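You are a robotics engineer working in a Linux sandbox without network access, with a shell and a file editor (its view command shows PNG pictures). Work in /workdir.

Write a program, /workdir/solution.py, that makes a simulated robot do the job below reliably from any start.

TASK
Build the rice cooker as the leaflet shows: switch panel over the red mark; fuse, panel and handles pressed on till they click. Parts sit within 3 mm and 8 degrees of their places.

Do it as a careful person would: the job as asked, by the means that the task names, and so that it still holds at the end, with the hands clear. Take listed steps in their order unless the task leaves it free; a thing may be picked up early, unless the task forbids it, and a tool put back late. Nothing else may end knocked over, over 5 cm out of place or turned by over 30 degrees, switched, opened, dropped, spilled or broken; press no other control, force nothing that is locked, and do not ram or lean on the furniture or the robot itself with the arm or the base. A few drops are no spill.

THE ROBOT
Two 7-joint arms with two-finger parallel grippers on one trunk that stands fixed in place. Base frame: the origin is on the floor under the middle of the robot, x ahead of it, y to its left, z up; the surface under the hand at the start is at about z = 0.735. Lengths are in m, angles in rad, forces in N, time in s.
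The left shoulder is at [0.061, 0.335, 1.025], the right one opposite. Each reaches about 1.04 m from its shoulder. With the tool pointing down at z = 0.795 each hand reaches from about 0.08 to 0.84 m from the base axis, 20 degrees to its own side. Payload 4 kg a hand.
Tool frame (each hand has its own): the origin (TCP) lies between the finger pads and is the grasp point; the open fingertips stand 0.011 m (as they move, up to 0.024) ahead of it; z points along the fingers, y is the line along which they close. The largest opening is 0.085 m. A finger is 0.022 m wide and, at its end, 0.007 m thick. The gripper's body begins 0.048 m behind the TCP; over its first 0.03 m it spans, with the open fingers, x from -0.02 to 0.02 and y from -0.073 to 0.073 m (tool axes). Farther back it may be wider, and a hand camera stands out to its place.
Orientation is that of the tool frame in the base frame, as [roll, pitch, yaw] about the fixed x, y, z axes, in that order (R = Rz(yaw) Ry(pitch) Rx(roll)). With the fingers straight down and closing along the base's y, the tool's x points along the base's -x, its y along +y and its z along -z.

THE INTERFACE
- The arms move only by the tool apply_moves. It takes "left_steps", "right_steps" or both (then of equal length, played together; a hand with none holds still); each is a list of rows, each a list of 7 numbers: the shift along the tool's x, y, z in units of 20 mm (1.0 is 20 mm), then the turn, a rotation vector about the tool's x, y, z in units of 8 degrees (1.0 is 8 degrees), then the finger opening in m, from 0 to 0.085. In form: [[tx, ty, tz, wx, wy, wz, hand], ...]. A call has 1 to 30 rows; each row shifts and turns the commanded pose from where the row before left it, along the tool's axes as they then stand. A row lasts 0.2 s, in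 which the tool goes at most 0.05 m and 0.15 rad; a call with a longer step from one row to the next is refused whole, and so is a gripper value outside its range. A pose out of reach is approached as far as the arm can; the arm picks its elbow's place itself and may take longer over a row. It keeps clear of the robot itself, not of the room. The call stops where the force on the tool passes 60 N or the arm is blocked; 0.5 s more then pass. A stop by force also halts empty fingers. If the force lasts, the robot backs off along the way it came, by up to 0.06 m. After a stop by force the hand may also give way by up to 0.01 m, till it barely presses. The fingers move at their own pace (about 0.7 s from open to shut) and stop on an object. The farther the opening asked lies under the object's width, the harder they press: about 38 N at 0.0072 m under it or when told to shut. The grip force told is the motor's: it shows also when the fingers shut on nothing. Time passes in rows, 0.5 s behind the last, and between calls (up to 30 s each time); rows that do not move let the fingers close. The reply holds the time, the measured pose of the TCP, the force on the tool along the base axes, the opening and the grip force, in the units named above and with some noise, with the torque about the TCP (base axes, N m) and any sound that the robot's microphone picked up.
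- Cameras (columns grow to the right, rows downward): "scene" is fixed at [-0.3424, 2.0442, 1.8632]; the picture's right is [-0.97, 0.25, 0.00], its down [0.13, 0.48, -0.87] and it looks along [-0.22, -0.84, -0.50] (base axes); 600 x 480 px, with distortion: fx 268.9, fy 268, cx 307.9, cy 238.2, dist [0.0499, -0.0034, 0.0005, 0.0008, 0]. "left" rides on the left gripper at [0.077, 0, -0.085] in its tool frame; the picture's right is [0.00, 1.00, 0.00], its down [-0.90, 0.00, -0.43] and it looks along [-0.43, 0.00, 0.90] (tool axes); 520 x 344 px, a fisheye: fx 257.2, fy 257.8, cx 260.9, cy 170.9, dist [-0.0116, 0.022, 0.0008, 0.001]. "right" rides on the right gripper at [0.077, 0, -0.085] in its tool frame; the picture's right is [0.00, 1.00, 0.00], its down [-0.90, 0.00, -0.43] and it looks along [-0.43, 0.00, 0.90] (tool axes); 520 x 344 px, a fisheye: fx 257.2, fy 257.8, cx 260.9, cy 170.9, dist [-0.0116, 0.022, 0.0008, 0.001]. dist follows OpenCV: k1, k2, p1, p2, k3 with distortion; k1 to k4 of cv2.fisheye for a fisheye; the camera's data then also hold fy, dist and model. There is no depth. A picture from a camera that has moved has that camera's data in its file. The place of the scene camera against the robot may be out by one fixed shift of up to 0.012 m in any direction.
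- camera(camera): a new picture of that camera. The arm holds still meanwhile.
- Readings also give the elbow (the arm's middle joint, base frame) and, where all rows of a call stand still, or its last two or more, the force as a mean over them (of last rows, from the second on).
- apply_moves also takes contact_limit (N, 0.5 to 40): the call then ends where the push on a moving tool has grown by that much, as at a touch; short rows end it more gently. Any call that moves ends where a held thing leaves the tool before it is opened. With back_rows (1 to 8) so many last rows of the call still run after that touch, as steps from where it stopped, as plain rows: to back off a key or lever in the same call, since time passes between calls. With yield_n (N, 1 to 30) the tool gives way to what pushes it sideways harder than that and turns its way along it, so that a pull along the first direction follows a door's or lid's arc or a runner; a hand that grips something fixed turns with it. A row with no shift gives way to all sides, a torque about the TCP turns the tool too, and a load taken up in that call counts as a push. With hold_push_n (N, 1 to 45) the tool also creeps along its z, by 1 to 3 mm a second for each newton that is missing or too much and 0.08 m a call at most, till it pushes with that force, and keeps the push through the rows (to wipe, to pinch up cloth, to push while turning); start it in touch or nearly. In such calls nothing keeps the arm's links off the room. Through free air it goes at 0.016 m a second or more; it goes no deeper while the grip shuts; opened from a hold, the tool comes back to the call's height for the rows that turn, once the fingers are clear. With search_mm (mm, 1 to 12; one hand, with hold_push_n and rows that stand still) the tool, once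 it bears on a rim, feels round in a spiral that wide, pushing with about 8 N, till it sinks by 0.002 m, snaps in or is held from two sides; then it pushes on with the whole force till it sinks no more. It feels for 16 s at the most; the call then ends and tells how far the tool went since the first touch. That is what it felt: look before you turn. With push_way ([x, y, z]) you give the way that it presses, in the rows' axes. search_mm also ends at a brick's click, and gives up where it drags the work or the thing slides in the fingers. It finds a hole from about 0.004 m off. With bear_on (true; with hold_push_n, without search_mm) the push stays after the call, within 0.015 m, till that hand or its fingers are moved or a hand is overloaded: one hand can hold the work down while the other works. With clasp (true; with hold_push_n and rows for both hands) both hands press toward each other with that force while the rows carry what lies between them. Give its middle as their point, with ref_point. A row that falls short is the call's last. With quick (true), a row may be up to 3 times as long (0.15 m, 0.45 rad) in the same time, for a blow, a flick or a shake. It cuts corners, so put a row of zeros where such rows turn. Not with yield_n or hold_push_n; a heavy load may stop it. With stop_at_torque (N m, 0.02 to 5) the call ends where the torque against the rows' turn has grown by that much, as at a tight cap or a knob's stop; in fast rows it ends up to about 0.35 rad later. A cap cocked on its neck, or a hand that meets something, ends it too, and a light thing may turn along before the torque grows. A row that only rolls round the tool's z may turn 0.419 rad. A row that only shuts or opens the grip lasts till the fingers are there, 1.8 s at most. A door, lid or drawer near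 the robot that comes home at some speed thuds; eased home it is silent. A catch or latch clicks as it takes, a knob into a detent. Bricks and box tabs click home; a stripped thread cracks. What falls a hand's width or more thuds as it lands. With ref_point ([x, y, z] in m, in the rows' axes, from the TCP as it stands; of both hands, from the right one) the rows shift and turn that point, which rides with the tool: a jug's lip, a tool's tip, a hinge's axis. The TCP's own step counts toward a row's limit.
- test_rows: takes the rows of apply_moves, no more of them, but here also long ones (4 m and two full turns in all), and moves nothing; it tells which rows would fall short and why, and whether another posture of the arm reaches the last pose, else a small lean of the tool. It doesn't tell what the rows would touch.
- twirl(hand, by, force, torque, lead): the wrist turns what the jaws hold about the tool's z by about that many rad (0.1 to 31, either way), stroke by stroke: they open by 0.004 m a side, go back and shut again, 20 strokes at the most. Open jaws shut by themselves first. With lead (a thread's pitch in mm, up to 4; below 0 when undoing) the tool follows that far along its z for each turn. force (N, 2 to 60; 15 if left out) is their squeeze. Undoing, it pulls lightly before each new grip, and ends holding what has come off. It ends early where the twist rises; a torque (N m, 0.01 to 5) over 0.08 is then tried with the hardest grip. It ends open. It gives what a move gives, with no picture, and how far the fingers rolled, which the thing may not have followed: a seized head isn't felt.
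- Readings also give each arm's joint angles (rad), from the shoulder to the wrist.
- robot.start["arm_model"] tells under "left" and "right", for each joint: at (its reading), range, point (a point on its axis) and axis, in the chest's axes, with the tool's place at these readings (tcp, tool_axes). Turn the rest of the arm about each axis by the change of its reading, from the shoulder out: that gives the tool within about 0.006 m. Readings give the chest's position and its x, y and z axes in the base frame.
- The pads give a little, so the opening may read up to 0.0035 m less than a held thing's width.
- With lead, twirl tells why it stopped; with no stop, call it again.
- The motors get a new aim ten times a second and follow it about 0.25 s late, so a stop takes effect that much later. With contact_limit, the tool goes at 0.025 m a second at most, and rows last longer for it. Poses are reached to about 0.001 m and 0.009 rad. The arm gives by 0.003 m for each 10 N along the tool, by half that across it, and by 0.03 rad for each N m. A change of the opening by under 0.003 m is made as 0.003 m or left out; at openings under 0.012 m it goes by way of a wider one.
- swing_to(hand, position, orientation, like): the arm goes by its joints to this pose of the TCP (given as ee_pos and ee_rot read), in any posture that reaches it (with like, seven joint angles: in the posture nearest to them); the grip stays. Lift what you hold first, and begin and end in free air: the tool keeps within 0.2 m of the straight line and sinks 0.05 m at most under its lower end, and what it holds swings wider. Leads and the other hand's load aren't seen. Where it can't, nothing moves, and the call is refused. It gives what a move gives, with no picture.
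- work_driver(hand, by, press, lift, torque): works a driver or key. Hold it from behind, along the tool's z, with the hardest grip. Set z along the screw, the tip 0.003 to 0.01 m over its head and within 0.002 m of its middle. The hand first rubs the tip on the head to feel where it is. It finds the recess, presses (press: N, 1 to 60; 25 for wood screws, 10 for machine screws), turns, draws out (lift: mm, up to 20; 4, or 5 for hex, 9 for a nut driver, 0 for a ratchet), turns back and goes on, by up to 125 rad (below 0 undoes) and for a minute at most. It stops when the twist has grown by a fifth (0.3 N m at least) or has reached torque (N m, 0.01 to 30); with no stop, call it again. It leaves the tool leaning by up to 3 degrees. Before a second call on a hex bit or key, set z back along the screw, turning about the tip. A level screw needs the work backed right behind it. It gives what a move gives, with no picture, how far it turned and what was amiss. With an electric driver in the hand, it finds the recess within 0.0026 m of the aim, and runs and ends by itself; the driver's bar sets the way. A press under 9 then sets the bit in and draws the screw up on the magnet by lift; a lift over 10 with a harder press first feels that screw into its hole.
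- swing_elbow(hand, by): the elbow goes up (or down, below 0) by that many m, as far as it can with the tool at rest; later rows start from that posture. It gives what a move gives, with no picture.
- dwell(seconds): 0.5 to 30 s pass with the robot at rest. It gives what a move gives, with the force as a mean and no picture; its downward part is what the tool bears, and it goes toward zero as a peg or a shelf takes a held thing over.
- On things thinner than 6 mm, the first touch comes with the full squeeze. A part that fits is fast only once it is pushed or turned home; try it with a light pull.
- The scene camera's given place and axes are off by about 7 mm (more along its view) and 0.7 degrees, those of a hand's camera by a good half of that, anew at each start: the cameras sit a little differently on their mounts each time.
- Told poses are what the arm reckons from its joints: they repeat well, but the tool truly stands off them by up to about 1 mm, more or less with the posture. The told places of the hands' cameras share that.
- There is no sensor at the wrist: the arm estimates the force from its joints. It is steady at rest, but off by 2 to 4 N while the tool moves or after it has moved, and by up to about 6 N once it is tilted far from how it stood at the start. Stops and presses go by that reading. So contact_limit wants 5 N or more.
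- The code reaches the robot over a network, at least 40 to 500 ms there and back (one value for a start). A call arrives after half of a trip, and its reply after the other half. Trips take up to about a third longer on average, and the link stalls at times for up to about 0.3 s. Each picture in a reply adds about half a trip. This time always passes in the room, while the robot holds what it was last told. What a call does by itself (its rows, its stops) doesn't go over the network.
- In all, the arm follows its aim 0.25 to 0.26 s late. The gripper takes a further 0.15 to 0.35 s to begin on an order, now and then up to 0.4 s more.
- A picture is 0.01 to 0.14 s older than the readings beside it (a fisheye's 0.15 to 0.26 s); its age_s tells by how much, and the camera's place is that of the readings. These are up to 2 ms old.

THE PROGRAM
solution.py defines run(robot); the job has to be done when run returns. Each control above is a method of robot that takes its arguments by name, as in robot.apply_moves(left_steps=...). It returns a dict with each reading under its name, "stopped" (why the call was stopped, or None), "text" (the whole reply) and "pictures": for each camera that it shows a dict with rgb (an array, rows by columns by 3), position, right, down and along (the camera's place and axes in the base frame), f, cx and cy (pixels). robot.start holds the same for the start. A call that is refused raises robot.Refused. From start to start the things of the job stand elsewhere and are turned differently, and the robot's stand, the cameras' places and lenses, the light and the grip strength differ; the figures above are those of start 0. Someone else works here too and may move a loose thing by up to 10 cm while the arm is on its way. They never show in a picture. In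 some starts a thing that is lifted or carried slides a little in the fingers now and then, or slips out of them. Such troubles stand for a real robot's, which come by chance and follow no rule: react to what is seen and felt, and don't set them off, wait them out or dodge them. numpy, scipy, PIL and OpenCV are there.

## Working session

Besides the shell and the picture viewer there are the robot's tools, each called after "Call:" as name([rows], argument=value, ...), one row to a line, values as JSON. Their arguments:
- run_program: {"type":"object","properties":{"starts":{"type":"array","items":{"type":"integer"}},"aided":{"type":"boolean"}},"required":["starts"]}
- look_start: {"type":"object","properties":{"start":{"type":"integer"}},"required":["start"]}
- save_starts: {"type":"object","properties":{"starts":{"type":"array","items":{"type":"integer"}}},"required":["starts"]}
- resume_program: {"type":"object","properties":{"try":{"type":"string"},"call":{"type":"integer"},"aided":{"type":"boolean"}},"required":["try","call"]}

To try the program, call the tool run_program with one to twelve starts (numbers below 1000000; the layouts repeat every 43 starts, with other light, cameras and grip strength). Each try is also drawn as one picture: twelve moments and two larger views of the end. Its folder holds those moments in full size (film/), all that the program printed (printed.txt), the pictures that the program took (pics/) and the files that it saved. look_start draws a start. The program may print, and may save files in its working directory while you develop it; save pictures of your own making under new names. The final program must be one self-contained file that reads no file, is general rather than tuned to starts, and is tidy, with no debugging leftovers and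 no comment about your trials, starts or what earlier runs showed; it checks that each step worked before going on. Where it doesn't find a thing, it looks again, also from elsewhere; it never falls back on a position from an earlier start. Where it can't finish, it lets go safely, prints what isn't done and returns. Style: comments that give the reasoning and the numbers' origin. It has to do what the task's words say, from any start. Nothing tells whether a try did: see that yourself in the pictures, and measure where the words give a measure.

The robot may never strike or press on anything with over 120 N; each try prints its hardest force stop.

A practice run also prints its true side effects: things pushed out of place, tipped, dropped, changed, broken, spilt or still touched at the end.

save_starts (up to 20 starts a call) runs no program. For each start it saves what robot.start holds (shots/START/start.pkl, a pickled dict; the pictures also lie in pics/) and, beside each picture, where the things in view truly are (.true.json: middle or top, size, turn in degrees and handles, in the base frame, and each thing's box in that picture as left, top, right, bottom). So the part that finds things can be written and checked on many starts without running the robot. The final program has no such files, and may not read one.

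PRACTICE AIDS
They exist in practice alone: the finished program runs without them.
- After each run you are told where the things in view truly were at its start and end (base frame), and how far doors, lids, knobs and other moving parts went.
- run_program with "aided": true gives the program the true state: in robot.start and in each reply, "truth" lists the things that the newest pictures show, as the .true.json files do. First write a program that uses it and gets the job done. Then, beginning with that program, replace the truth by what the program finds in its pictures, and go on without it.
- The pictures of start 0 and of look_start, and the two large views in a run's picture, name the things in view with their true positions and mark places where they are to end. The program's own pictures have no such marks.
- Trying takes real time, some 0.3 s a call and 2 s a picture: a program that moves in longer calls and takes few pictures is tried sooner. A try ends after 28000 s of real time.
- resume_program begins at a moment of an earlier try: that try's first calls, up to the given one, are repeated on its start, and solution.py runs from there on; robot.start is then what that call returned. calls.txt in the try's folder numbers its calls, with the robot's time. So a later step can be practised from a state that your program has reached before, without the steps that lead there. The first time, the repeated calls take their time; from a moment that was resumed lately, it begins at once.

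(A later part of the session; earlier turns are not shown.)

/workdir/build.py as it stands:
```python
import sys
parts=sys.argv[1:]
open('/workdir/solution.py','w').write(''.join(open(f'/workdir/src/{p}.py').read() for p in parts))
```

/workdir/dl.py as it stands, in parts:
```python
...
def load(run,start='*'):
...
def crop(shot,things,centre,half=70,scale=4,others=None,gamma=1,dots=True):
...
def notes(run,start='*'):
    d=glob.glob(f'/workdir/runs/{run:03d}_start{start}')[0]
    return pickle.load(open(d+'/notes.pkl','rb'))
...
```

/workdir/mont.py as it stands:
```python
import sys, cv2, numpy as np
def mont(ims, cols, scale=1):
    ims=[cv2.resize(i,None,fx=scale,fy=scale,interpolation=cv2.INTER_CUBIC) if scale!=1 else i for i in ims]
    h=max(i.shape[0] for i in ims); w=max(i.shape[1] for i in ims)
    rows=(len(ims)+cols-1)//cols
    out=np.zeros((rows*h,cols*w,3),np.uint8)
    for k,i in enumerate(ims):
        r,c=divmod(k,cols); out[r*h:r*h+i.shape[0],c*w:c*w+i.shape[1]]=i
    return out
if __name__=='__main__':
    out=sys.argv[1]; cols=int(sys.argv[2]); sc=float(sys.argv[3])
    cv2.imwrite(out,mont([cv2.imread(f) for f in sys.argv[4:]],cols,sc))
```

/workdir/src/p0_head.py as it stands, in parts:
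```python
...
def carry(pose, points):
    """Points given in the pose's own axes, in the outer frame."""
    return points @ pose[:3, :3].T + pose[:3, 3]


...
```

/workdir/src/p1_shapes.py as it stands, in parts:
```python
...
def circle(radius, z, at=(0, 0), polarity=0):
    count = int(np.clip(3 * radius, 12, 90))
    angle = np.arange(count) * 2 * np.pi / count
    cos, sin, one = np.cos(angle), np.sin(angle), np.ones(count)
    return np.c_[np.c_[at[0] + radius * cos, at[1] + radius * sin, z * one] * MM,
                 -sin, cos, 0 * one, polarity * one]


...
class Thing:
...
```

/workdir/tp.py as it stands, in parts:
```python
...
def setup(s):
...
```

```bash
cd /workdir && cat src/p5_job.py src/dev.py tp.py
```

```text
# ---------------------------------------------------------------- the job

Step = namedtuple("Step", "kind host seat hover drop clicks")


def step(kind, host, x=0, y=0, z=0, degrees=0, hover=28, drop=0, clicks=False):
    """A part's seat in the frame of its host, from how far above it is lined up, and how far it
    has to slide down by itself because the fingers cannot follow (all in mm)."""
    return Step(kind, host, frame(np.array([x, y, z]) * MM, turn(degrees * DEG * Z)), hover * MM, drop * MM, clicks)


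# The order of the leaflet.
STEPS = [
    *[step(POST, BASE, *pin, 8) for pin in PIN_CIRCLE],
    step(FUSE, BASE, *SOCKET, 8, clicks=True),
    step(LEVER, BASE, z=8, hover=32),
    step(SPRING, BASE, z=16),
    step(PLATE, BASE, z=19.7),
    step(SENSOR, PLATE, z=8.3, drop=5),
    step(SHELL, BASE, z=16, hover=40),
    *[step(HANDLE, SHELL, side * SIDE_BLADE, 0, SIDE_LEDGE + 2.3, 90, clicks=True) for side in (1, -1)],
    step(PANEL, SHELL, 0, -FRONT_BLADE, FRONT_LEDGE + 2, hover=32, clicks=True),
    step(POT, SHELL, z=23, hover=88, drop=8),
    step(LID, POT, z=81),
]

# Where the right hand looks from (x and y from the mat's middle in mm, heading in degrees);
# the left hand does so in mirror image. Every part shows in three or more of the pictures.
LOOKOUTS = [(-140, -195, 90), (10, 5, 90), (-70, -45, 180), (10, -175, 270)]
CLOSE = (5, 4, 3, 2, 1.5)                     # search widths in pixels for a close picture


def convincing(thing, fit):
    return fit.share > (0.35 if thing.kind is SPRING else 0.48)


class Job:
    def __init__(self, robot):
        self.robot = robot
        self.left, self.right = self.hands = [Hand(robot, side) for side in ("left", "right")]
        self.shots = [hand.shot for hand in self.hands]
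        self.bench = Bench(find_mat(self.shots), self.hands)
        self.planner = Planner(self.bench)

    # ------------------------------------------------------------ getting about

    def way(self, hand, goal):
        return self.bench.way(hand, hand.aim, hand.angles, goal, max(hand.asked, hand.opening), hand.load, hand.hold)

    def travel(self, hand, goal):
        way = self.way(hand, goal)
        if way is None:
            raise Trouble(f"the {hand.side} hand has no clear way")
        for leg in way[0]:
            hand.play(leg)

    def park(self, hand):
        if apart(hand.aim, self.bench.home(hand))[0] > 10 * MM:
            self.travel(hand, self.bench.home(hand))

    def use(self, hand):
        """Only one hand is over the work at a time."""
        self.park(self.left if hand is self.right else self.right)

    # ------------------------------------------------------------ looking

    def around(self, thing):
        return self.bench.besides(thing) + self.bench.furniture

    def survey(self):
        for hand, side in ((self.right, 1), (self.left, -1)):
            self.use(hand)
            for x, y, heading in LOOKOUTS:
                self.travel(hand, hand.chain.drawn_in(self.bench.above(x, side * y, 240, side * heading)))
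                self.shots.append(hand.look())
        bench, middle = self.bench, self.bench.mat[:2, 3]
        area = Area(middle - 0.38, middle + (0.22, 0.38), 2.5 * MM)
        for kind in LARGE:
            bench.things.append(next(candidates(kind, area, self.shots, self.around(None))))
        calibrate(bench.things, self.shots, bench.furniture)
        area = Area(middle - 0.38, middle + (0.22, 0.38), 1.5 * MM)
        for kind, count in COUNTS.items():
            if kind not in LARGE:
                others = self.around(None)
                found = list(itertools.islice(candidates(kind, area, self.shots, others), count + 2))
                shares = {thing: settle(thing, nearest(self.shots, thing, 5), others, 3 * MM).share for thing in found}
                for thing in sorted(found, key=shares.get, reverse=True):
                    if count and not any(collide(thing, other) for other in bench.things):
                        bench.things.append(thing)
                        count -= 1
        report(self)  #dev

    def the(self, kind):
        return next(thing for thing in self.bench.things if thing.kind is kind)

    def look_from(self, thing, bearing):
        """A picture of the thing from 45 degrees above, roughly from that side; or None."""
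        points = carry(thing.pose, thing.kind.core)
        hands = sorted(self.hands, key=lambda hand: np.linalg.norm(hand.aim[:3, 3] - thing.middle))
        for distance, aside, hand, twist in itertools.product((0.17, 0.23), (0, 25, -25), hands, (0, 70, -70)):
            out = turn((bearing + aside * DEG) * Z) @ X
            # The camera looks 25 degrees inward; the hand's lean makes up most of the rest.
            axes = tool_axes(bearing + (aside + twist) * DEG, 15 * DEG * np.cross(Z, out))
            tool = frame(thing.middle + (distance + thing.kind.reach) * unit(out + Z) - axes @ CAMERA, axes)
            shot = hand.shot.imagined_at(tool)
            shot.screens = hand_screens(OPEN)
            if (shot.shows(points, self.around(thing)).mean() > 0.95
                    and self.bench.gap(hand, [tool], hand_balls(OPEN)) > WIDE_BERTH
                    and self.bench.way(hand, hand.aim, hand.angles, tool, OPEN, spare=0.2)):
                self.use(hand)
                hand.asked = OPEN
                self.travel(hand, tool)
                hand.play([hand.aim] * 2)
                return hand.look()
        return None

    def read_faces(self, thing):
        """Look at a block from the sides that may bear its marks until it is clear how it lies."""
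        normals = [side * thing.pose[:3, :3] @ mark.normal for mark in thing.kind.marks for side in (1, -1)]
        normals.sort(key=lambda normal: (abs(normal[2]) > 0.5, normal[0]))
        shots = []
        for normal in normals:
            shot = self.look_from(thing, np.arctan2(normal[1], normal[0]))
            if shot:
                shots.append(shot)
                self.locate(thing, shots)
                lead = read_faces(thing, shots, self.around(thing))
                print("  faces", lead, faces_truth(thing))  #dev
                if lead > 0.9:
                    thing.faces_known = True
                    return
        raise Trouble(f"the pictures do not show which way up the {thing.kind.name} lies")

    def locate(self, thing, shots):
        """Fit a loose thing to close pictures."""
        before = thing.pose
        fit = settle(thing, shots, self.around(thing), 8 * MM, 8 * DEG)
        note("loose", thing, fit, before, shots[-1])  #dev
        if not (convincing(thing, fit) and has_colour(thing, shots, self.around(thing))):
            thing.pose = before
            raise Trouble(f"the {thing.kind.name} is not where it was")

    def shift(self, thing, before):
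        """What sits on the thing goes along with it."""
        for guest in self.bench.things:
            if guest.host is thing:
                was, guest.pose = guest.pose, thing.pose @ inverse(before) @ guest.pose
                self.shift(guest, was)

    def refit_host(self, host, shot):
        before = host.pose
        fit = refine([host], [shot], self.around(host), np.r_[2 * MM, 2 * MM, 0, 0, 0, 0 if host.kind.round else 1 * DEG],
                     reaches=CLOSE)
        self.shift(host, before)
        note("host", host, fit, before, shot)  #dev
        if fit.share < 0.4:
            raise Trouble(f"the {host.kind.name} is not where it was")

    def refit_load(self, hand, shot):
        thing = hand.load
        before = thing.pose = shot.tool @ hand.hold
        loose = thing.kind in LARGE
        fit = refine([thing], [shot], self.around(thing),
                     np.r_[1.5 * MM, 1 * MM, (1.5 if loose else 0.2) * MM, (2 if loose else 0.5) * DEG, 1.5 * DEG, 1 * DEG],
                     shot.tool[:3, :3], reaches=CLOSE)
        hand.hold = inverse(shot.tool) @ thing.pose
        note("load", thing, fit, before, shot, shot.tool[:3, :3])  #dev
        if not convincing(thing, fit):
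            raise Trouble(f"the {thing.kind.name} is not in the fingers as it was taken")

    # ------------------------------------------------------------ taking and giving

    def take(self, thing, hand, grip):
        self.use(hand)
        hand.asked = grip.opening
        self.travel(hand, raised(thing.pose @ grip.pose, HOVER))
        hand.play([hand.aim] * 2)
        self.locate(thing, [hand.look()])
        pick = thing.pose @ grip.pose
        hand.ease_to(raised(pick, 30 * MM))
        hand.sink_to(pick[2, 3], 3 * MM)
        if hand.stopped:
            raise Trouble(f"the fingers met something over the {thing.kind.name}")
        hand.grip(grip.width - 8 * MM)
        if abs(hand.opening - grip.width) > 4 * MM:
            raise Trouble(f"the fingers did not close on the {thing.kind.name}")
        hand.load, hand.hold = thing, inverse(hand.pose) @ thing.pose
        hand.ease_to(raised(pick, 20 * MM), 4 * MM)
        self.refit_load(hand, hand.look())

    def let_go(self, hand):
        thing, hand.load = hand.load, None
        hand.grip(hand.opening + thing.kind.release)
        hand.ease_to(raised(hand.aim, HOVER))

    def lower(self, hand, goal):
        """Lower the load slowly, so that the parts' chamfers have time to guide it.
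        Returns how far it stays above the goal."""
        height = (goal @ inverse(hand.hold))[2, 3]
        hand.sink_to(height - 1.5 * MM, 1.1 * MM)
        print("  lower", round((hand.pose[2, 3] - height) / MM, 1), bool(hand.stopped))  #dev
        return hand.pose[2, 3] - height

    def set_down(self, hand, goal):
        thing = hand.load
        self.travel(hand, raised(goal @ inverse(hand.hold), HOVER))
        hand.play([hand.aim] * 2)
        self.refit_load(hand, hand.look())
        hand.ease_to(raised(goal @ inverse(hand.hold), 10 * MM))
        self.lower(hand, goal)
        self.let_go(hand)
        thing.pose = goal
        self.locate(thing, [hand.look()])

    def seat(self, hand, step, host, seat):
        thing = hand.load

        def over_seat(height):
            return raised(host.pose @ seat @ inverse(hand.hold), step.drop + height)

        self.travel(hand, over_seat(step.hover))
        hand.play([hand.aim] * 2)
        shot = hand.look()
        self.refit_load(hand, shot)
        self.refit_host(host, shot)
        goal = raised(host.pose @ seat, step.drop)
        hand.ease_to(over_seat(step.hover - 8 * MM))
        hand.clicked = False
        left = self.lower(hand, goal)
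        if left > 3.5 * MM:
            hand.push(8, search_mm=4)
            left = self.lower(hand, goal)
            if left > 3.5 * MM:
                raise Trouble(f"the {thing.kind.name} does not go into its seat")
        if step.clicks:
            for force in (14, 18, 22, 27, 32, 38):
                if not hand.clicked:
                    hand.push(force)
                    print("  push", force, hand.clicked)  #dev
            if not hand.clicked:
                raise Trouble(f"the {thing.kind.name} does not click")
        self.let_go(hand)
        thing.pose, thing.host, thing.seat = host.pose @ seat, host, seat
        shot = hand.look()
        self.refit_host(host, shot)
        before = thing.pose
        fit = refine([thing], [shot], self.around(thing), np.r_[2 * MM, 2 * MM, 0, 0, 0, 0 if thing.kind.round else 3 * DEG], reaches=CLOSE)
        note("seat", thing, fit, before, shot)  #dev
        if not convincing(thing, fit):
            raise Trouble(f"the {thing.kind.name} is not in its seat")

    def mount(self, step):
        host = self.the(step.host)
        loose = [thing for thing in self.bench.things if thing.kind is step.kind and thing.host is None]
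        thing = min(loose, key=lambda thing: np.linalg.norm(thing.middle - carry(host.pose, step.seat[:3, 3])))
        while thing.host is None:
            snapshot(self, step.kind.name)  #dev
            for hand in self.hands:
                hand.lift_elbow()
            if not thing.faces_known:
                self.read_faces(thing)
            seats = [raised(host.pose @ step.seat @ alike, step.drop) for alike in step.kind.alike]
            t0 = time.time()  #dev
            move = self.planner.next_move(thing, seats, step.hover)
            final = any(move.goal is seat for seat in seats)
            tell(thing, move, final, time.time() - t0)  #dev
            seat = inverse(host.pose) @ raised(move.goal, -step.drop)
            self.take(thing, move.hand, move.grip)
            if final:
                self.seat(move.hand, step, host, seat)
            else:
                self.set_down(move.hand, move.goal)


def run(robot):
    job = Job(robot)
    job.survey()
    for step in STEPS:
        job.mount(step)
    for hand in job.hands:
        job.park(hand)


# ================================================================ development hooks (not in the final file)
import pickle, traceback, time
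LOG = []
NOTES = []
NAMES = {'rice cooker base': BASE, 'ceramic post': POST, 'switch arm': LEVER, 'sensor spring': SPRING,
         'heating plate': PLATE, 'pot sensor': SENSOR, 'rice cooker shell': SHELL, 'inner pot': POT,
         'rice cooker lid': LID, 'thermal fuse': FUSE, 'switch panel': PANEL, 'side handle': HANDLE}


class Spy:
    def __init__(self, robot):
        self._robot, self.start, self.Refused = robot, robot.start, robot.Refused
        self.calls = 0
        self.last = robot.start
        self.now = robot.start.get("time_s", 0)
        self.truth = robot.start.get("truth") or []
        LOG.append(("start", {}, robot.start))

    def __getattr__(self, name):
        def call(**kw):
            reply = getattr(self._robot, name)(**kw)
            self.calls += 1
            self.last = reply
            self.now = reply.get("time_s", self.now)
            if name == "camera":
                self.truth = reply.get("truth") or []
            LOG.append((name, kw, reply))
            extra = {k: v for k, v in reply.items() if k not in KNOWN and not k.startswith(("left", "right", "chest", "stopped in"))}
            why = reply.get("stopped") or ""
            if "changed by as much as was asked" in why:
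                why = ""
            if extra or why:
                print(f"    [{self.calls}] {name}", why, extra or "")
            return reply
        return call


KNOWN = {"stopped", "text", "time_s", "truth", "pictures", "taken"}


def against_truth(thing):
    kind = thing.kind
    centre = carry(thing.pose, (kind.low + kind.high) / 2)
    same = [t for t in SPY.truth if NAMES.get(t["name"]) is kind]
    if not same:
        return ""
    t = min(same, key=lambda t: np.linalg.norm(t["centre"] - centre))
    return f"| true-est {np.round((t['centre'] - centre) / MM, 1)} tilt {t['tilt']} z {t['foot_top_z']}"


def faces_truth(thing):
    for t in SPY.truth:
        if NAMES.get(t["name"]) is thing.kind:
            axes = turn(t["yaw"] * DEG * Z) @ turn(t["tilt"] * DEG * X)
            return f"z agree {axes[:, 2] @ thing.pose[:3, 2]:.1f} y agree {axes[:, 1] @ thing.pose[:3, 1]:.1f}"


def report(job):
    for thing in job.bench.things:
        print(f"  {thing.kind.name:14s}", np.round(thing.middle / MM, 1), np.round(thing.pose[2, :3]),
              round(np.arctan2(thing.pose[1, 0], thing.pose[0, 0]) / DEG))


def note(tag, thing, fit, before, shot, axes=np.eye(3)):
    move = (thing.middle - carry(before, thing.kind.middle)) @ axes / MM
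    twist = turn_vector(thing.pose[:3, :3] @ before[:3, :3].T) @ axes / DEG
    print(f"  [{SPY.calls}] {tag} {thing.kind.name} {fit.share:.2f}/{fit.count} d{np.round(move, 1)} r{np.round(twist, 1)}",
          against_truth(thing))
    NOTES.append((SPY.calls, tag, thing.kind.name, thing.pose, before, shot.eye.error,
                  [(t.kind.name, t.pose) for t in JOB.bench.things if t is not thing]))


def tell(thing, move, final, seconds):
    pick, put = thing.pose @ move.grip.pose, move.goal @ move.grip.pose
    (h0, l0), (h1, l1) = heading_and_lean(pick), heading_and_lean(put)
    print(f"[{SPY.calls}] t={SPY.now:.0f} {thing.kind.name} {'SEAT' if final else 'down'} {move.hand.side} w{move.grip.width / MM:.0f}",
          np.round(thing.middle / MM), f"h{h0 / DEG:.0f} l{np.linalg.norm(l0) / DEG:.0f} ->", np.round(move.goal[:3, 3] / MM),
          f"h{h1 / DEG:.0f} l{np.linalg.norm(l1) / DEG:.0f} plan {seconds:.1f}s")


SNAPS = {}
RESUME = None


def snapshot(job, label):
    things = job.bench.things
    SNAPS[SPY.calls] = dict(
        label=label, mat=job.bench.mat, start={k: v for k, v in FIRST.items() if k != "truth"},
        things=[(t.kind.name, t.pose, things.index(t.host) if t.host else None) for t in things],
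        hands=[(h.aim, h.asked, h.eye.error, h.eye.gain, h.pose, h.angles, h.opening) for h in job.hands])


def restore(robot, snap):
    global JOB, FIRST
    FIRST = robot.start = snap["start"]
    job = Job(robot)
    kinds = {k.name: k for k in COUNTS}
    if not hasattr(job, "bench") or job.bench is None:
        job.bench = Bench(snap["mat"], job.hands)
        job.planner = Planner(job.bench)
    job.bench.things[:] = [Thing(kinds[name], pose) for name, pose, _ in snap["things"]]
    for thing, (_, _, host) in zip(job.bench.things, snap["things"]):
        thing.host = None if host is None else job.bench.things[host]
    for h, values in zip(job.hands, snap["hands"]):
        h.aim, h.asked, h.eye.error, h.eye.gain, h.pose, h.angles, h.opening = values
    return job


_run = run
_init = Job.__init__


def _new_init(self, robot):
    global JOB
    JOB = self
    _init(self, robot)


Job.__init__ = _new_init


def run(robot):
    global SPY
    global FIRST
    SPY = Spy(robot)
    FIRST = robot.start
    np.set_printoptions(precision=4, suppress=True, linewidth=200)
    try:
        if RESUME:
            SPY.calls = RESUME[1]
            experiment(restore(SPY, pickle.load(open(f"/workdir/runs/{RESUME[0]}/snaps.pkl", "rb"))[RESUME[1]]))
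        else:
            _run(SPY)
    except Exception:
        print(traceback.format_exc())
    print("end", SPY.calls, SPY.now)
    with open("log.pkl", "wb") as f:
        pickle.dump(LOG, f)
    with open("notes.pkl", "wb") as f:
        pickle.dump(NOTES, f)
    with open("snaps.pkl", "wb") as f:
        pickle.dump(SNAPS, f)
from dl import *
import json,sys
class R: pass
V=os.environ.get('V')
def setup(s):
    st=pickle.load(open(f'shots/{s}/start.pkl','rb'))
    r=R();r.start=st
    hands=[Hand(r,h) for h in('left','right')]
    shots=[Shot(st['pictures'][h.side],h.eye,OPEN) for h in hands]
    bench=Bench(find_mat(shots),hands)
    T=[]
    for c in ('left','right','scene'):
        for t in json.load(open(f'shots/{s}/pics/000_{c}.true.json'))['things']:
            if t['name'] in NAMES and not any(o['name']==t['name'] and np.linalg.norm(np.subtract(o['centre'],t['centre']))<.01 for o in T): T.append(t)
    bench.things=[on_bench(from_truth(t)) for t in T]
    return bench,hands
def go(bench,hand,goal,opening,load=None,hold=None):
    way=bench.way(hand,hand.aim,hand.angles,goal,opening,load,hold)
    if way is None: print('   NO WAY',hand.side); return
    hand.aim,hand.angles=goal,way[1]
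def lift(h):
    for _ in range(60):
        tool,pts,ax=h.chain.forward(h.angles)
        e,w=pts[[3,5]]-h.chain.shoulder
        off=e@unit(np.cross(w,Z))
        if _==0 and abs(off)<.06 or abs(off)<.005: return
        n=np.linalg.svd(np.c_[np.cross(ax,tool[:3,3]-pts),ax].T)[2][-1]
        if h.chain.forward(h.angles+.01*n)[1][3,2]<pts[3,2]: n=-n
        r=h.chain.follow(h.angles+.04*n,[h.aim],0)
        if r is None: return
        h.angles=r[0]
if __name__=='__main__':
  for s in map(int,sys.argv[1:]):
    bench,hands=setup(s);pl=Planner(bench)
    print('== start',s,len(bench.things),'things')
    for h in hands: go(bench,h,bench.home(h),OPEN)
    the=lambda k:next((t for t in bench.things if t.kind is k),None)
    for st in STEPS:
        host=the(st.host)
        loose=[t for t in bench.things if t.kind is st.kind and t.host is None]
        if not loose or host is None: print('missing',st.kind.name);continue
        thing=min(loose,key=lambda t:np.linalg.norm(t.middle-carry(host.pose,st.seat[:3,3])))
        for n in range(4):
            for h in hands: lift(h)
            seats=[raised(host.pose@st.seat@a,st.drop) for a in st.kind.alike]
            t0=time.time()
            try: mv=pl.next_move(thing,seats,st.hover)
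            except Trouble: mv=None
            if mv is None: print('  FAIL',st.kind.name,np.round(thing.middle/MM),round(time.time()-t0,1));thing.pose=seats[0];thing.host=host;break
            final=any(mv.goal is x for x in seats)
            pick,put=thing.pose@mv.grip.pose,mv.goal@mv.grip.pose
            (h0,l0),(h1,l1)=heading_and_lean(pick),heading_and_lean(put)
            if V or not final or time.time()-t0>3: print(f"  {thing.kind.name:14s} {'SEAT' if final else 'down'} {mv.hand.side:5s} w{mv.grip.width/MM:.0f}",np.round(thing.middle/MM),f"h{h0/DEG:.0f} l{np.linalg.norm(l0)/DEG:.0f} ->",np.round(mv.goal[:3,3]/MM),f"h{h1/DEG:.0f} l{np.linalg.norm(l1)/DEG:.0f} gap {bench.gap(mv.hand,[pick],hand_balls(mv.grip.opening),thing)/MM:.1f} {bench.gap(mv.hand,[put],hand_balls(mv.grip.width+thing.kind.release),thing)/MM:.1f} plan {time.time()-t0:.1f}s")
            for h in hands:
                if h is not mv.hand: go(bench,h,bench.home(h),OPEN)
            go(bench,mv.hand,raised(pick,HOVER),mv.grip.opening)
            go(bench,mv.hand,raised(put,st.hover if final else HOVER),mv.grip.width,thing,inverse(mv.grip.pose))
            thing.pose=mv.goal
            if final: thing.host=host;thing.pose=raised(thing.pose,-st.drop);break
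```

```bash
cd /workdir && cat lib.py dl.py; ls shots runs; python build.py p0_head p1_shapes p2_vision p2b_find p3_arm p4_plan p5_job dev
```

```text
import os
for _p in ['p0_head','p1_shapes','p2_vision','p2b_find','p3_arm','p4_plan','p5_job']:
    _f=f'/workdir/src/{_p}.py'
    if os.path.exists(_f): exec(compile(open(_f).read(),_f,'exec'))
from lib import *
import pickle,glob,time
from mont import mont
np.set_printoptions(precision=4,suppress=True,linewidth=200)
def load(run,start='*'):
    d=glob.glob(f'/workdir/runs/{run:03d}_start{start}')[0]
    L=pickle.load(open(d+'/log.pkl','rb'))
    eyes={'left':Eye(),'right':Eye()};shots=[];last=None
    for i,(n,k,r) in enumerate(L):
        if 'left_opening' in r: last=r
        for h in('left','right'):
            if h in r.get('pictures',{}):
                s=Shot(r['pictures'][h],eyes[h],last[h+'_opening']);s.side=h;s.truth=r.get('truth');s.call=i;shots.append(s)
    return L,shots
NAMES={'rice cooker base':BASE,'ceramic post':POST,'switch arm':LEVER,'sensor spring':SPRING,'heating plate':PLATE,'pot sensor':SENSOR,'rice cooker shell':SHELL,'inner pot':POT,'rice cooker lid':LID,'thermal fuse':FUSE,'switch panel':PANEL,'side handle':HANDLE}
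def truths(shots):
    out=[]
    for s in shots:
        for t in s.truth or []:
            if t['name'] in NAMES and not any(o['name']==t['name'] and np.linalg.norm(np.subtract(o['centre'],t['centre']))<.01 for o in out): out.append(t)
    return out
def draw(shot,things,scale=2,others=None,col=(0,255,0)):
    im=cv2.resize(shot.rgb[...,::-1],None,fx=scale,fy=scale,interpolation=cv2.INTER_CUBIC)
    for t in things:
        e=shot.edges_of(t,[o for o in (others or things) if o is not t])
        if len(e):
            for p in shot.project(carry(t.pose,e[:,:3])):
                cv2.circle(im,tuple(np.round(((p+.5)*scale-.5)*16).astype(int)),10,col,-1,cv2.LINE_AA,4)
    return im

SURVEYS=[(9,2)]+[(10,s) for s in (0,3,4,5,14,15,17,18)]
def from_truth(t):
    k=NAMES[t['name']];yaw=t['yaw']*DEG;c=np.array(t['centre'])
    if k is HANDLE: yaw+=np.pi/2
    rest=turn(np.pi/2*X) if t['tilt']>45 else np.eye(3)
    ax=turn(yaw*Z)@rest
    return Thing(k,frame(c-ax@((k.low+k.high)/2),ax))
def on_bench(t):
    t.pose[2,3]+=BENCH_Z-carry(t.pose,t.kind.skin)[:,2].min();return t
def err(th,T):
    t=min((t for t in T if t.kind is th.kind),key=lambda t:np.linalg.norm(t.middle-th.middle))
    a=min(apart(t.pose@s,th.pose)[1] for s in th.kind.alike)/DEG
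    return (th.middle-t.middle)/MM,a
def old(run,eyes):
    log,_=pickle.load(open(f'/workdir/runs/{run:03d}_start0/log.pkl','rb'));out=[]
    for name,cam,pic,rd,tr in log:
        s=Shot(pic,eyes[cam],rd[cam+'_opening']);s.name=name;s.side=cam;s.truth=tr;out.append(s)
    return out
def crop(shot,things,centre,half=70,scale=4,others=None,gamma=1,dots=True):
    c=shot.project(np.array(centre)); x0,y0=int(c[0])-half,int(c[1])-half
    M=np.array([[scale,0,-scale*x0+(scale-1)/2],[0,scale,-scale*y0+(scale-1)/2]],float)
    im=cv2.warpAffine((255*(shot.rgb[...,::-1]/255)**gamma).astype(np.uint8),M,(2*half*scale,)*2,flags=cv2.INTER_CUBIC)
    for t in things if dots else []:
        e=shot.edges_of(t,[o for o in (others or things) if o is not t])
        if len(e):
            for p in shot.project(carry(t.pose,e[:,:3])):
                cv2.circle(im,tuple(np.round((M@[*p,1])*16).astype(int)),14,(0,255,0),-1,cv2.LINE_AA,4)
    return im
KINDS={k.name:k for k in COUNTS}
def notes(run,start='*'):
    d=glob.glob(f'/workdir/runs/{run:03d}_start{start}')[0]
    return pickle.load(open(d+'/notes.pkl','rb'))
def shot_at(shots,call): return next(s for s in shots if s.call==call)
def tr(s,name): return [(t['centre'],t['yaw'],t['tilt'],t['foot_top_z']) for t in s.truth if name in t['name']]
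runs:
002_start1
003_start0
004_start0
005_start0
006_start0
007_start0
008_start2
009_start2
010_start0
010_start14
010_start15
010_start17
010_start18
010_start3
010_start4
010_start5
011_start0
012_start0
013_start0
014_start0

shots:
0
1
10
11
12
13
14
15
16
17
18
19
2
3
4
5
6
7
8
9
```

View /workdir/start0/pics/000_scene.png

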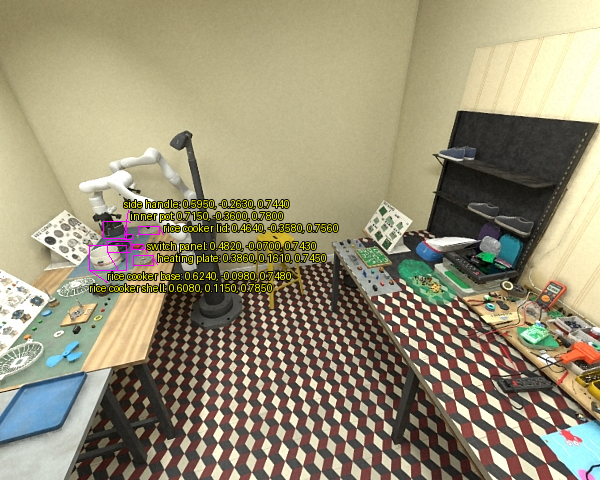

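Call:
run_program(starts=[0], aided=true)

```text
start 0: the program ran to its end; ended at 182 s after 86 calls; force stops 0; side effects: none; picture: runs/015_start0/film.png
truly, at the start (base frame, m): rice cooker base middle [0.624, -0.098, 0.748], turned -98.0 degrees; ceramic post middle [0.381, 0.036, 0.746], turned 8.0 degrees; ceramic post middle [0.437, 0.021, 0.746], turned 138.0 degrees; ceramic post middle [0.517, -0.238, 0.746], turned 51.0 degrees; switch arm middle [0.391, -0.163, 0.739], turned -162.0 degrees; sensor spring middle [0.651, -0.224, 0.741], turned 68.0 degrees; heating plate middle [0.386, 0.161, 0.745], turned -135.0 degrees; pot sensor middle [0.754, -0.191, 0.743], turned -153.0 degrees; rice cooker shell middle [0.608, 0.115, 0.785], turned -89.0 degrees; inner pot middle [0.715, -0.36, 0.78], turned -90.0 degrees; rice cooker lid middle [0.464, -0.358, 0.756], turned -97.0 degrees; thermal fuse middle [0.753, -0.069, 0.741], turned 67.0 degrees; switch panel middle [0.482, -0.07, 0.743], turned -115.0 degrees; side handle middle [0.373, -0.073, 0.744], turned -145.0 degrees; side handle middle [0.595, -0.263, 0.744], turned -42.0 degrees; steel thumb nut middle [0.535, 0.313, 0.741], turned -90.0 degrees
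truly, at the end (base frame, m): rice cooker base middle [0.624, -0.098, 0.748], turned -98.0 degrees; ceramic post middle [0.599, -0.132, 0.754], turned 15.0 degrees; ceramic post middle [0.61, -0.059, 0.754], turned 144.0 degrees; ceramic post middle [0.666, -0.105, 0.754], turned 44.0 degrees; switch arm middle [0.391, -0.163, 0.739], turned -162.0 degrees; sensor spring middle [0.651, -0.224, 0.741], turned 68.0 degrees; heating plate middle [0.386, 0.161, 0.745], turned -135.0 degrees; pot sensor middle [0.754, -0.191, 0.743], turned -153.0 degrees; rice cooker shell middle [0.608, 0.115, 0.785], turned -89.0 degrees; inner pot middle [0.715, -0.36, 0.78], turned -90.0 degrees; rice cooker lid middle [0.464, -0.358, 0.756], turned -97.0 degrees; thermal fuse middle [0.753, -0.069, 0.741], turned 67.0 degrees; switch panel middle [0.482, -0.07, 0.743], turned -115.0 degrees; side handle middle [0.373, -0.073, 0.744], turned -145.0 degrees; side handle middle [0.595, -0.263, 0.744], turned -42.0 degrees; rice cooker leaflet middle [0.896, -0.105, 0.868], turned -90.0 degrees
9] seat ceramic post 0.89/63 d[ 0.1 -0.5  0. ] r[0. 0. 0.] | true-est [-0.1 -1.6  0. ] tilt 0 z [0.743, 0.765]
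[40] t=97 ceramic post SEAT left w15 [437.  22. 746.] h-90 l0 -> [608. -58. 743.] h-83 l0 plan 0.3s
  [44] loose ceramic post 0.89/63 d[0.4 0.3 0. ] r[0. 0. 0.] | true-est [ 0.  -0.9  0. ] tilt 0 z [0.735, 0.757]
  [49] load ceramic post 0.60/48 d[-1.6  0.2 -0. ] r[ 0.1  0.3 -0. ] | true-est [-0.  -0.1  0.6] tilt 0 z [0.755, 0.777]
  [54] load ceramic post 0.62/48 d[-0.2 -0.2 -0. ] r[ 0.1  0.6 -0. ] | true-est [-0.8  0.   1.2] tilt 0 z [0.772, 0.794]
  [54] host base 0.78/130 d[ 1.  -0.2  0. ] r[ 0.   0.  -0.7] | true-est [-1.4 -0.5  0. ] tilt 0 z [0.735, 0.761]
  lower -0.0 False
  [60] host base 0.85/137 d[0.2 0.4 0. ] r[ 0.   0.  -0.4] | true-est [-1.6 -1.   0. ] tilt 0 z [0.735, 0.761]
  [60] seat ceramic post 0.76/63 d[-0.3  0.3  0. ] r[0. 0. 0.] | true-est [-0.1 -1.5  0. ] tilt 0 z [0.743, 0.765]
[60] t=132 ceramic post SEAT right w15 [381.  37. 746.] h90 l0 -> [ 599. -130.  743.] h96 l0 plan 0.3s
  [65] loose ceramic post 0.87/63 d[0.3 0.8 0. ] r[0. 0. 0.] | true-est [ 0.2 -1.4  0. ] tilt 0 z [0.735, 0.757]
  [70] load ceramic post 0.79/52 d[-0.7  0.8 -0. ] r[-0.1 -0.2 -0. ] | true-est [-0.  -2.3  1.3] tilt 0 z [0.754, 0.777]
  [75] load ceramic post 0.76/51 d[-0.  -0.1 -0. ] r[-0.  -0.4 -0. ] | true-est [ 0.4 -2.3  0.4] tilt 0 z [0.771, 0.793]
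  [75] host base 0.81/170 d[-0.2  0.4  0. ] r[0.  0.  0.5] | true-est [-1.4 -1.4  0. ] tilt 0 z [0.735, 0.761]
  lower 0.1 False
  [81] host base 0.80/162 d[-0.3 -0.5  0. ] r[0.  0.  0.2] | true-est [-1.1 -0.9  0. ] tilt 0 z [0.735, 0.761]
  [81] seat ceramic post 0.90/63 d[-0.  -0.7  0. ] r[0. 0. 0.] | true-est [-0.2 -1.2  0. ] tilt 0 z [0.743, 0.765]
  [86] loose thermal fuse 0.93/83 d[-0.4  0.6  0. ] r[-0.   0.   3.4] | true-est [-0.4 -1.9  0. ] tilt 90 z [0.735, 0.747]
    mark [1. 0. 0.] [0. 0. 1.] 2.2 0.05
    mark [0. 1. 0.] [0. 0. 1.] 2.2 0.05
  faces 0.16391518124845117 z agree 1.0 y agree 1.0
Traceback (most recent call last):
  File "solution.py", line 1677, in run
    _run(SPY)
    ~~~~^^^^^
  File "solution.py", line 1540, in run
    job.mount(step)
    ~~~~~~~~~^^^^^^
  File "solution.py", line 1522, in mount
    self.read_faces(thing)
    ~~~~~~~~~~~~~~~^^^^^^^
  File "solution.py", line 1393, in read_faces
    raise Trouble(f"the pictures do not show which way up the {thing.kind.name} lies")
<run_path>.Trouble: the pictures do not show which way up the thermal fuse lies

end 86 181.4
```

```bash
cd /workdir && cat mont.py && cat > t4.py <<'E'
from dl import *
L,shots=load(15)
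N=notes(15)
s=shots[-1]
n=N[-1]; s.eye.error=n[5]
th=Thing(FUSE,n[3])
print(np.round(s.place-th.middle,3), th.pose)
cv2.imwrite('v/a.png',np.hstack([cv2.resize(s.rgb[...,::-1],(846,560)),crop(s,[th],th.middle,35,8,dots=False)]))
E
python t4.py
```

```text
import sys, cv2, numpy as np
def mont(ims, cols, scale=1):
    ims=[cv2.resize(i,None,fx=scale,fy=scale,interpolation=cv2.INTER_CUBIC) if scale!=1 else i for i in ims]
    h=max(i.shape[0] for i in ims); w=max(i.shape[1] for i in ims)
    rows=(len(ims)+cols-1)//cols
    out=np.zeros((rows*h,cols*w,3),np.uint8)
    for k,i in enumerate(ims):
        r,c=divmod(k,cols); out[r*h:r*h+i.shape[0],c*w:c*w+i.shape[1]]=i
    return out
if __name__=='__main__':
    out=sys.argv[1]; cols=int(sys.argv[2]); sc=float(sys.argv[3])
    cv2.imwrite(out,mont([cv2.imread(f) for f in sys.argv[4:]],cols,sc))
[-0.16   0.074  0.178] [[ 0.3524 -0.      0.9358  0.746 ]
 [ 0.9358  0.     -0.3524 -0.0643]
 [ 0.      1.      0.      0.741 ]
 [ 0.      0.      0.      1.    ]]
```

View /workdir/v/a.png

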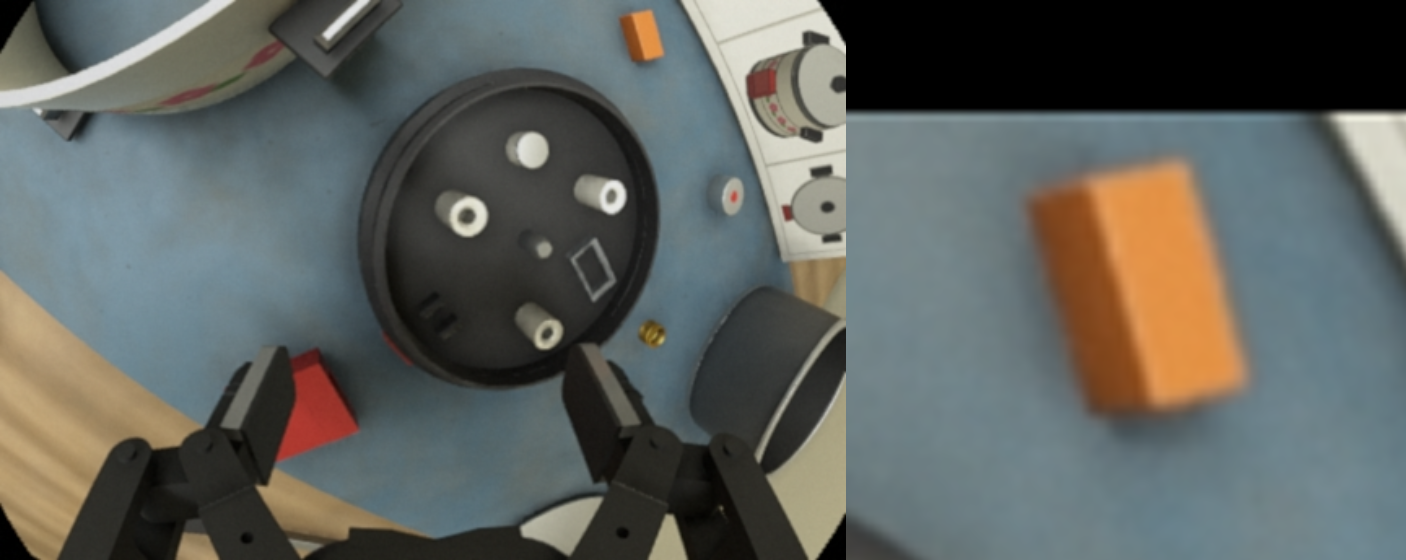

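```bash
cd /workdir && (timeout 550 python tp.py 1 2 7 9 > v/a.txt & timeout 550 python tp.py 11 13 17 19 > v/b.txt; wait; cat v/a.txt v/b.txt)
```

```text
== start 1 14 things
missing thermal fuse
  switch panel   down right w56 [ 738. -236.  743.] h93 l0 -> [383.  -4. 743.] h93 l0 gap 3.0 2.9 plan 3.5s
  switch panel   down right w56 [355.  -5. 743.] h93 l0 -> [378.  10. 743.] h123 l0 gap 4.5 2.9 plan 15.0s
  switch panel   down left  w46 [355.  -5. 743.] h-147 l35 -> [355.  -5. 735.] h-150 l55 gap 3.4 14.5 plan 0.4s
== start 2 14 things
missing ceramic post
  thermal fuse   down left  w26 [447.  47. 741.] h-85 l40 -> [360.   0. 735.] h-120 l50 gap 2.4 1.8 plan 0.1s
  switch panel   down right w56 [ 547. -223.  743.] h85 l0 -> [385.  12. 743.] h115 l0 gap 4.5 2.9 plan 7.4s
  switch panel   down left  w46 [360.   0. 743.] h-155 l35 -> [360.   0. 735.] h-150 l55 gap 3.4 14.5 plan 0.4s
  FAIL lid [ 465. -403.  756.] 18.8
== start 7 15 things
  thermal fuse   down right w26 [ 760. -129.  741.] h137 l45 -> [375.  15. 735.] h150 l45 gap 2.3 1.8 plan 0.2s
  FAIL switch panel [ 768. -234.  743.] 9.6
== start 9 15 things
  thermal fuse   down left  w26 [446. -15. 741.] h-129 l45 -> [435.  10. 735.] h-150 l45 gap 2.3 1.8 plan 0.2s
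  side handle    down right w22 [ 548. -227.  743.] h40 l7 -> [455.  10. 735.] h40 l7 gap 6.9 6.4 plan 0.4s
  switch panel   down right w46 [ 739. -155.  743.] h-158 l7 -> [421.   0. 743.] h-158 l7 gap 3.8 2.5 plan 2.7s
  switch panel   down left  w46 [395. -10. 743.] h-158 l35 -> [395. -10. 735.] h-150 l55 gap 3.4 14.5 plan 0.3s
   NO WAY right
== start 11 15 things
   NO WAY right
  thermal fuse   down right w26 [ 735. -103.  741.] h170 l7 -> [352.  -4. 741.] h170 l7 gap 5.1 4.5 plan 0.3s
  thermal fuse   down right w26 [360.  -5. 741.] h170 l45 -> [360.  -5. 735.] h150 l45 gap 2.3 1.8 plan 0.1s
  FAIL switch arm [730.  -5. 739.] 0.8
  side handle    down left  w22 [556.  46. 743.] h-55 l0 -> [420.  -5. 735.] h-55 l0 gap 6.9 6.4 plan 0.6s
  switch panel   down right w56 [ 739. -171.  743.] h28 l0 -> [387.  20. 743.] h28 l0 gap 4.5 2.9 plan 6.2s
  switch panel   down right w46 [400.  -5. 743.] h-62 l35 -> [400.  -5. 735.] h-60 l55 gap 3.4 14.5 plan 0.5s
== start 13 14 things
missing thermal fuse
  FAIL switch panel [802. -58. 743.] 2.5
== start 17 15 things
  thermal fuse   down left  w26 [525. -68. 741.] h-113 l45 -> [525. -25. 735.] h-150 l45 gap 2.3 1.8 plan 0.1s
  FAIL switch panel [806. -77. 743.] 5.4
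== start 19 15 things
  thermal fuse   down right w26 [ 660. -239.  741.] h-59 l0 -> [356.   2. 741.] h-59 l0 gap 5.1 4.5 plan 1.1s
  thermal fuse   down right w26 [360.  -5. 741.] h-59 l50 -> [360.  -5. 735.] h-60 l40 gap 2.2 1.9 plan 0.1s
  switch panel   down right w56 [ 540. -226.  743.] h-136 l0 -> [341.  15. 743.] h-136 l0 gap 4.5 2.9 plan 2.9s
  switch panel   down right w46 [360.  -5. 743.] h-46 l35 -> [360.  -5. 735.] h-60 l55 gap 3.4 14.5 plan 0.3s
  FAIL lid [ 435. -397.  756.] 72.9
```

```bash
cd /workdir && cat > t5.py <<'E'
from tp import *
ims=[]
for s in range(20):
    bench,hands=setup(s)
    im=np.full((300,400,3),255,np.uint8)
    def P(p): return (int(200-(p[1]+0.12)*400),int(290-(p[0]-0.25)*400))
    c=carry(bench.mat,np.array([[a*MAT_HALF[0],b*MAT_HALF[1],0] for a,b in((1,1),(1,-1),(-1,-1),(-1,1))]))
    cv2.polylines(im,[np.array([P(p) for p in c])],True,(200,150,100))
    for t in bench.things:
        col={'red':(0,0,255),'orange':(0,140,255),'gold':(0,200,200),'dark':(40,40,40),'pale':(150,150,150)}[t.kind.colour]
        if t.kind is LID: col=(255,0,0)
        for p in carry(t.pose,t.kind.skin): cv2.circle(im,P(p),0,col,-1)
    cv2.putText(im,f"{s} n={len(bench.things)}",(5,15),0,0.5,(0,0,0))
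    ims.append(im)
cv2.imwrite('v/a.png',mont(ims,4))
E
python t5.py
```

```text
(no output)
```

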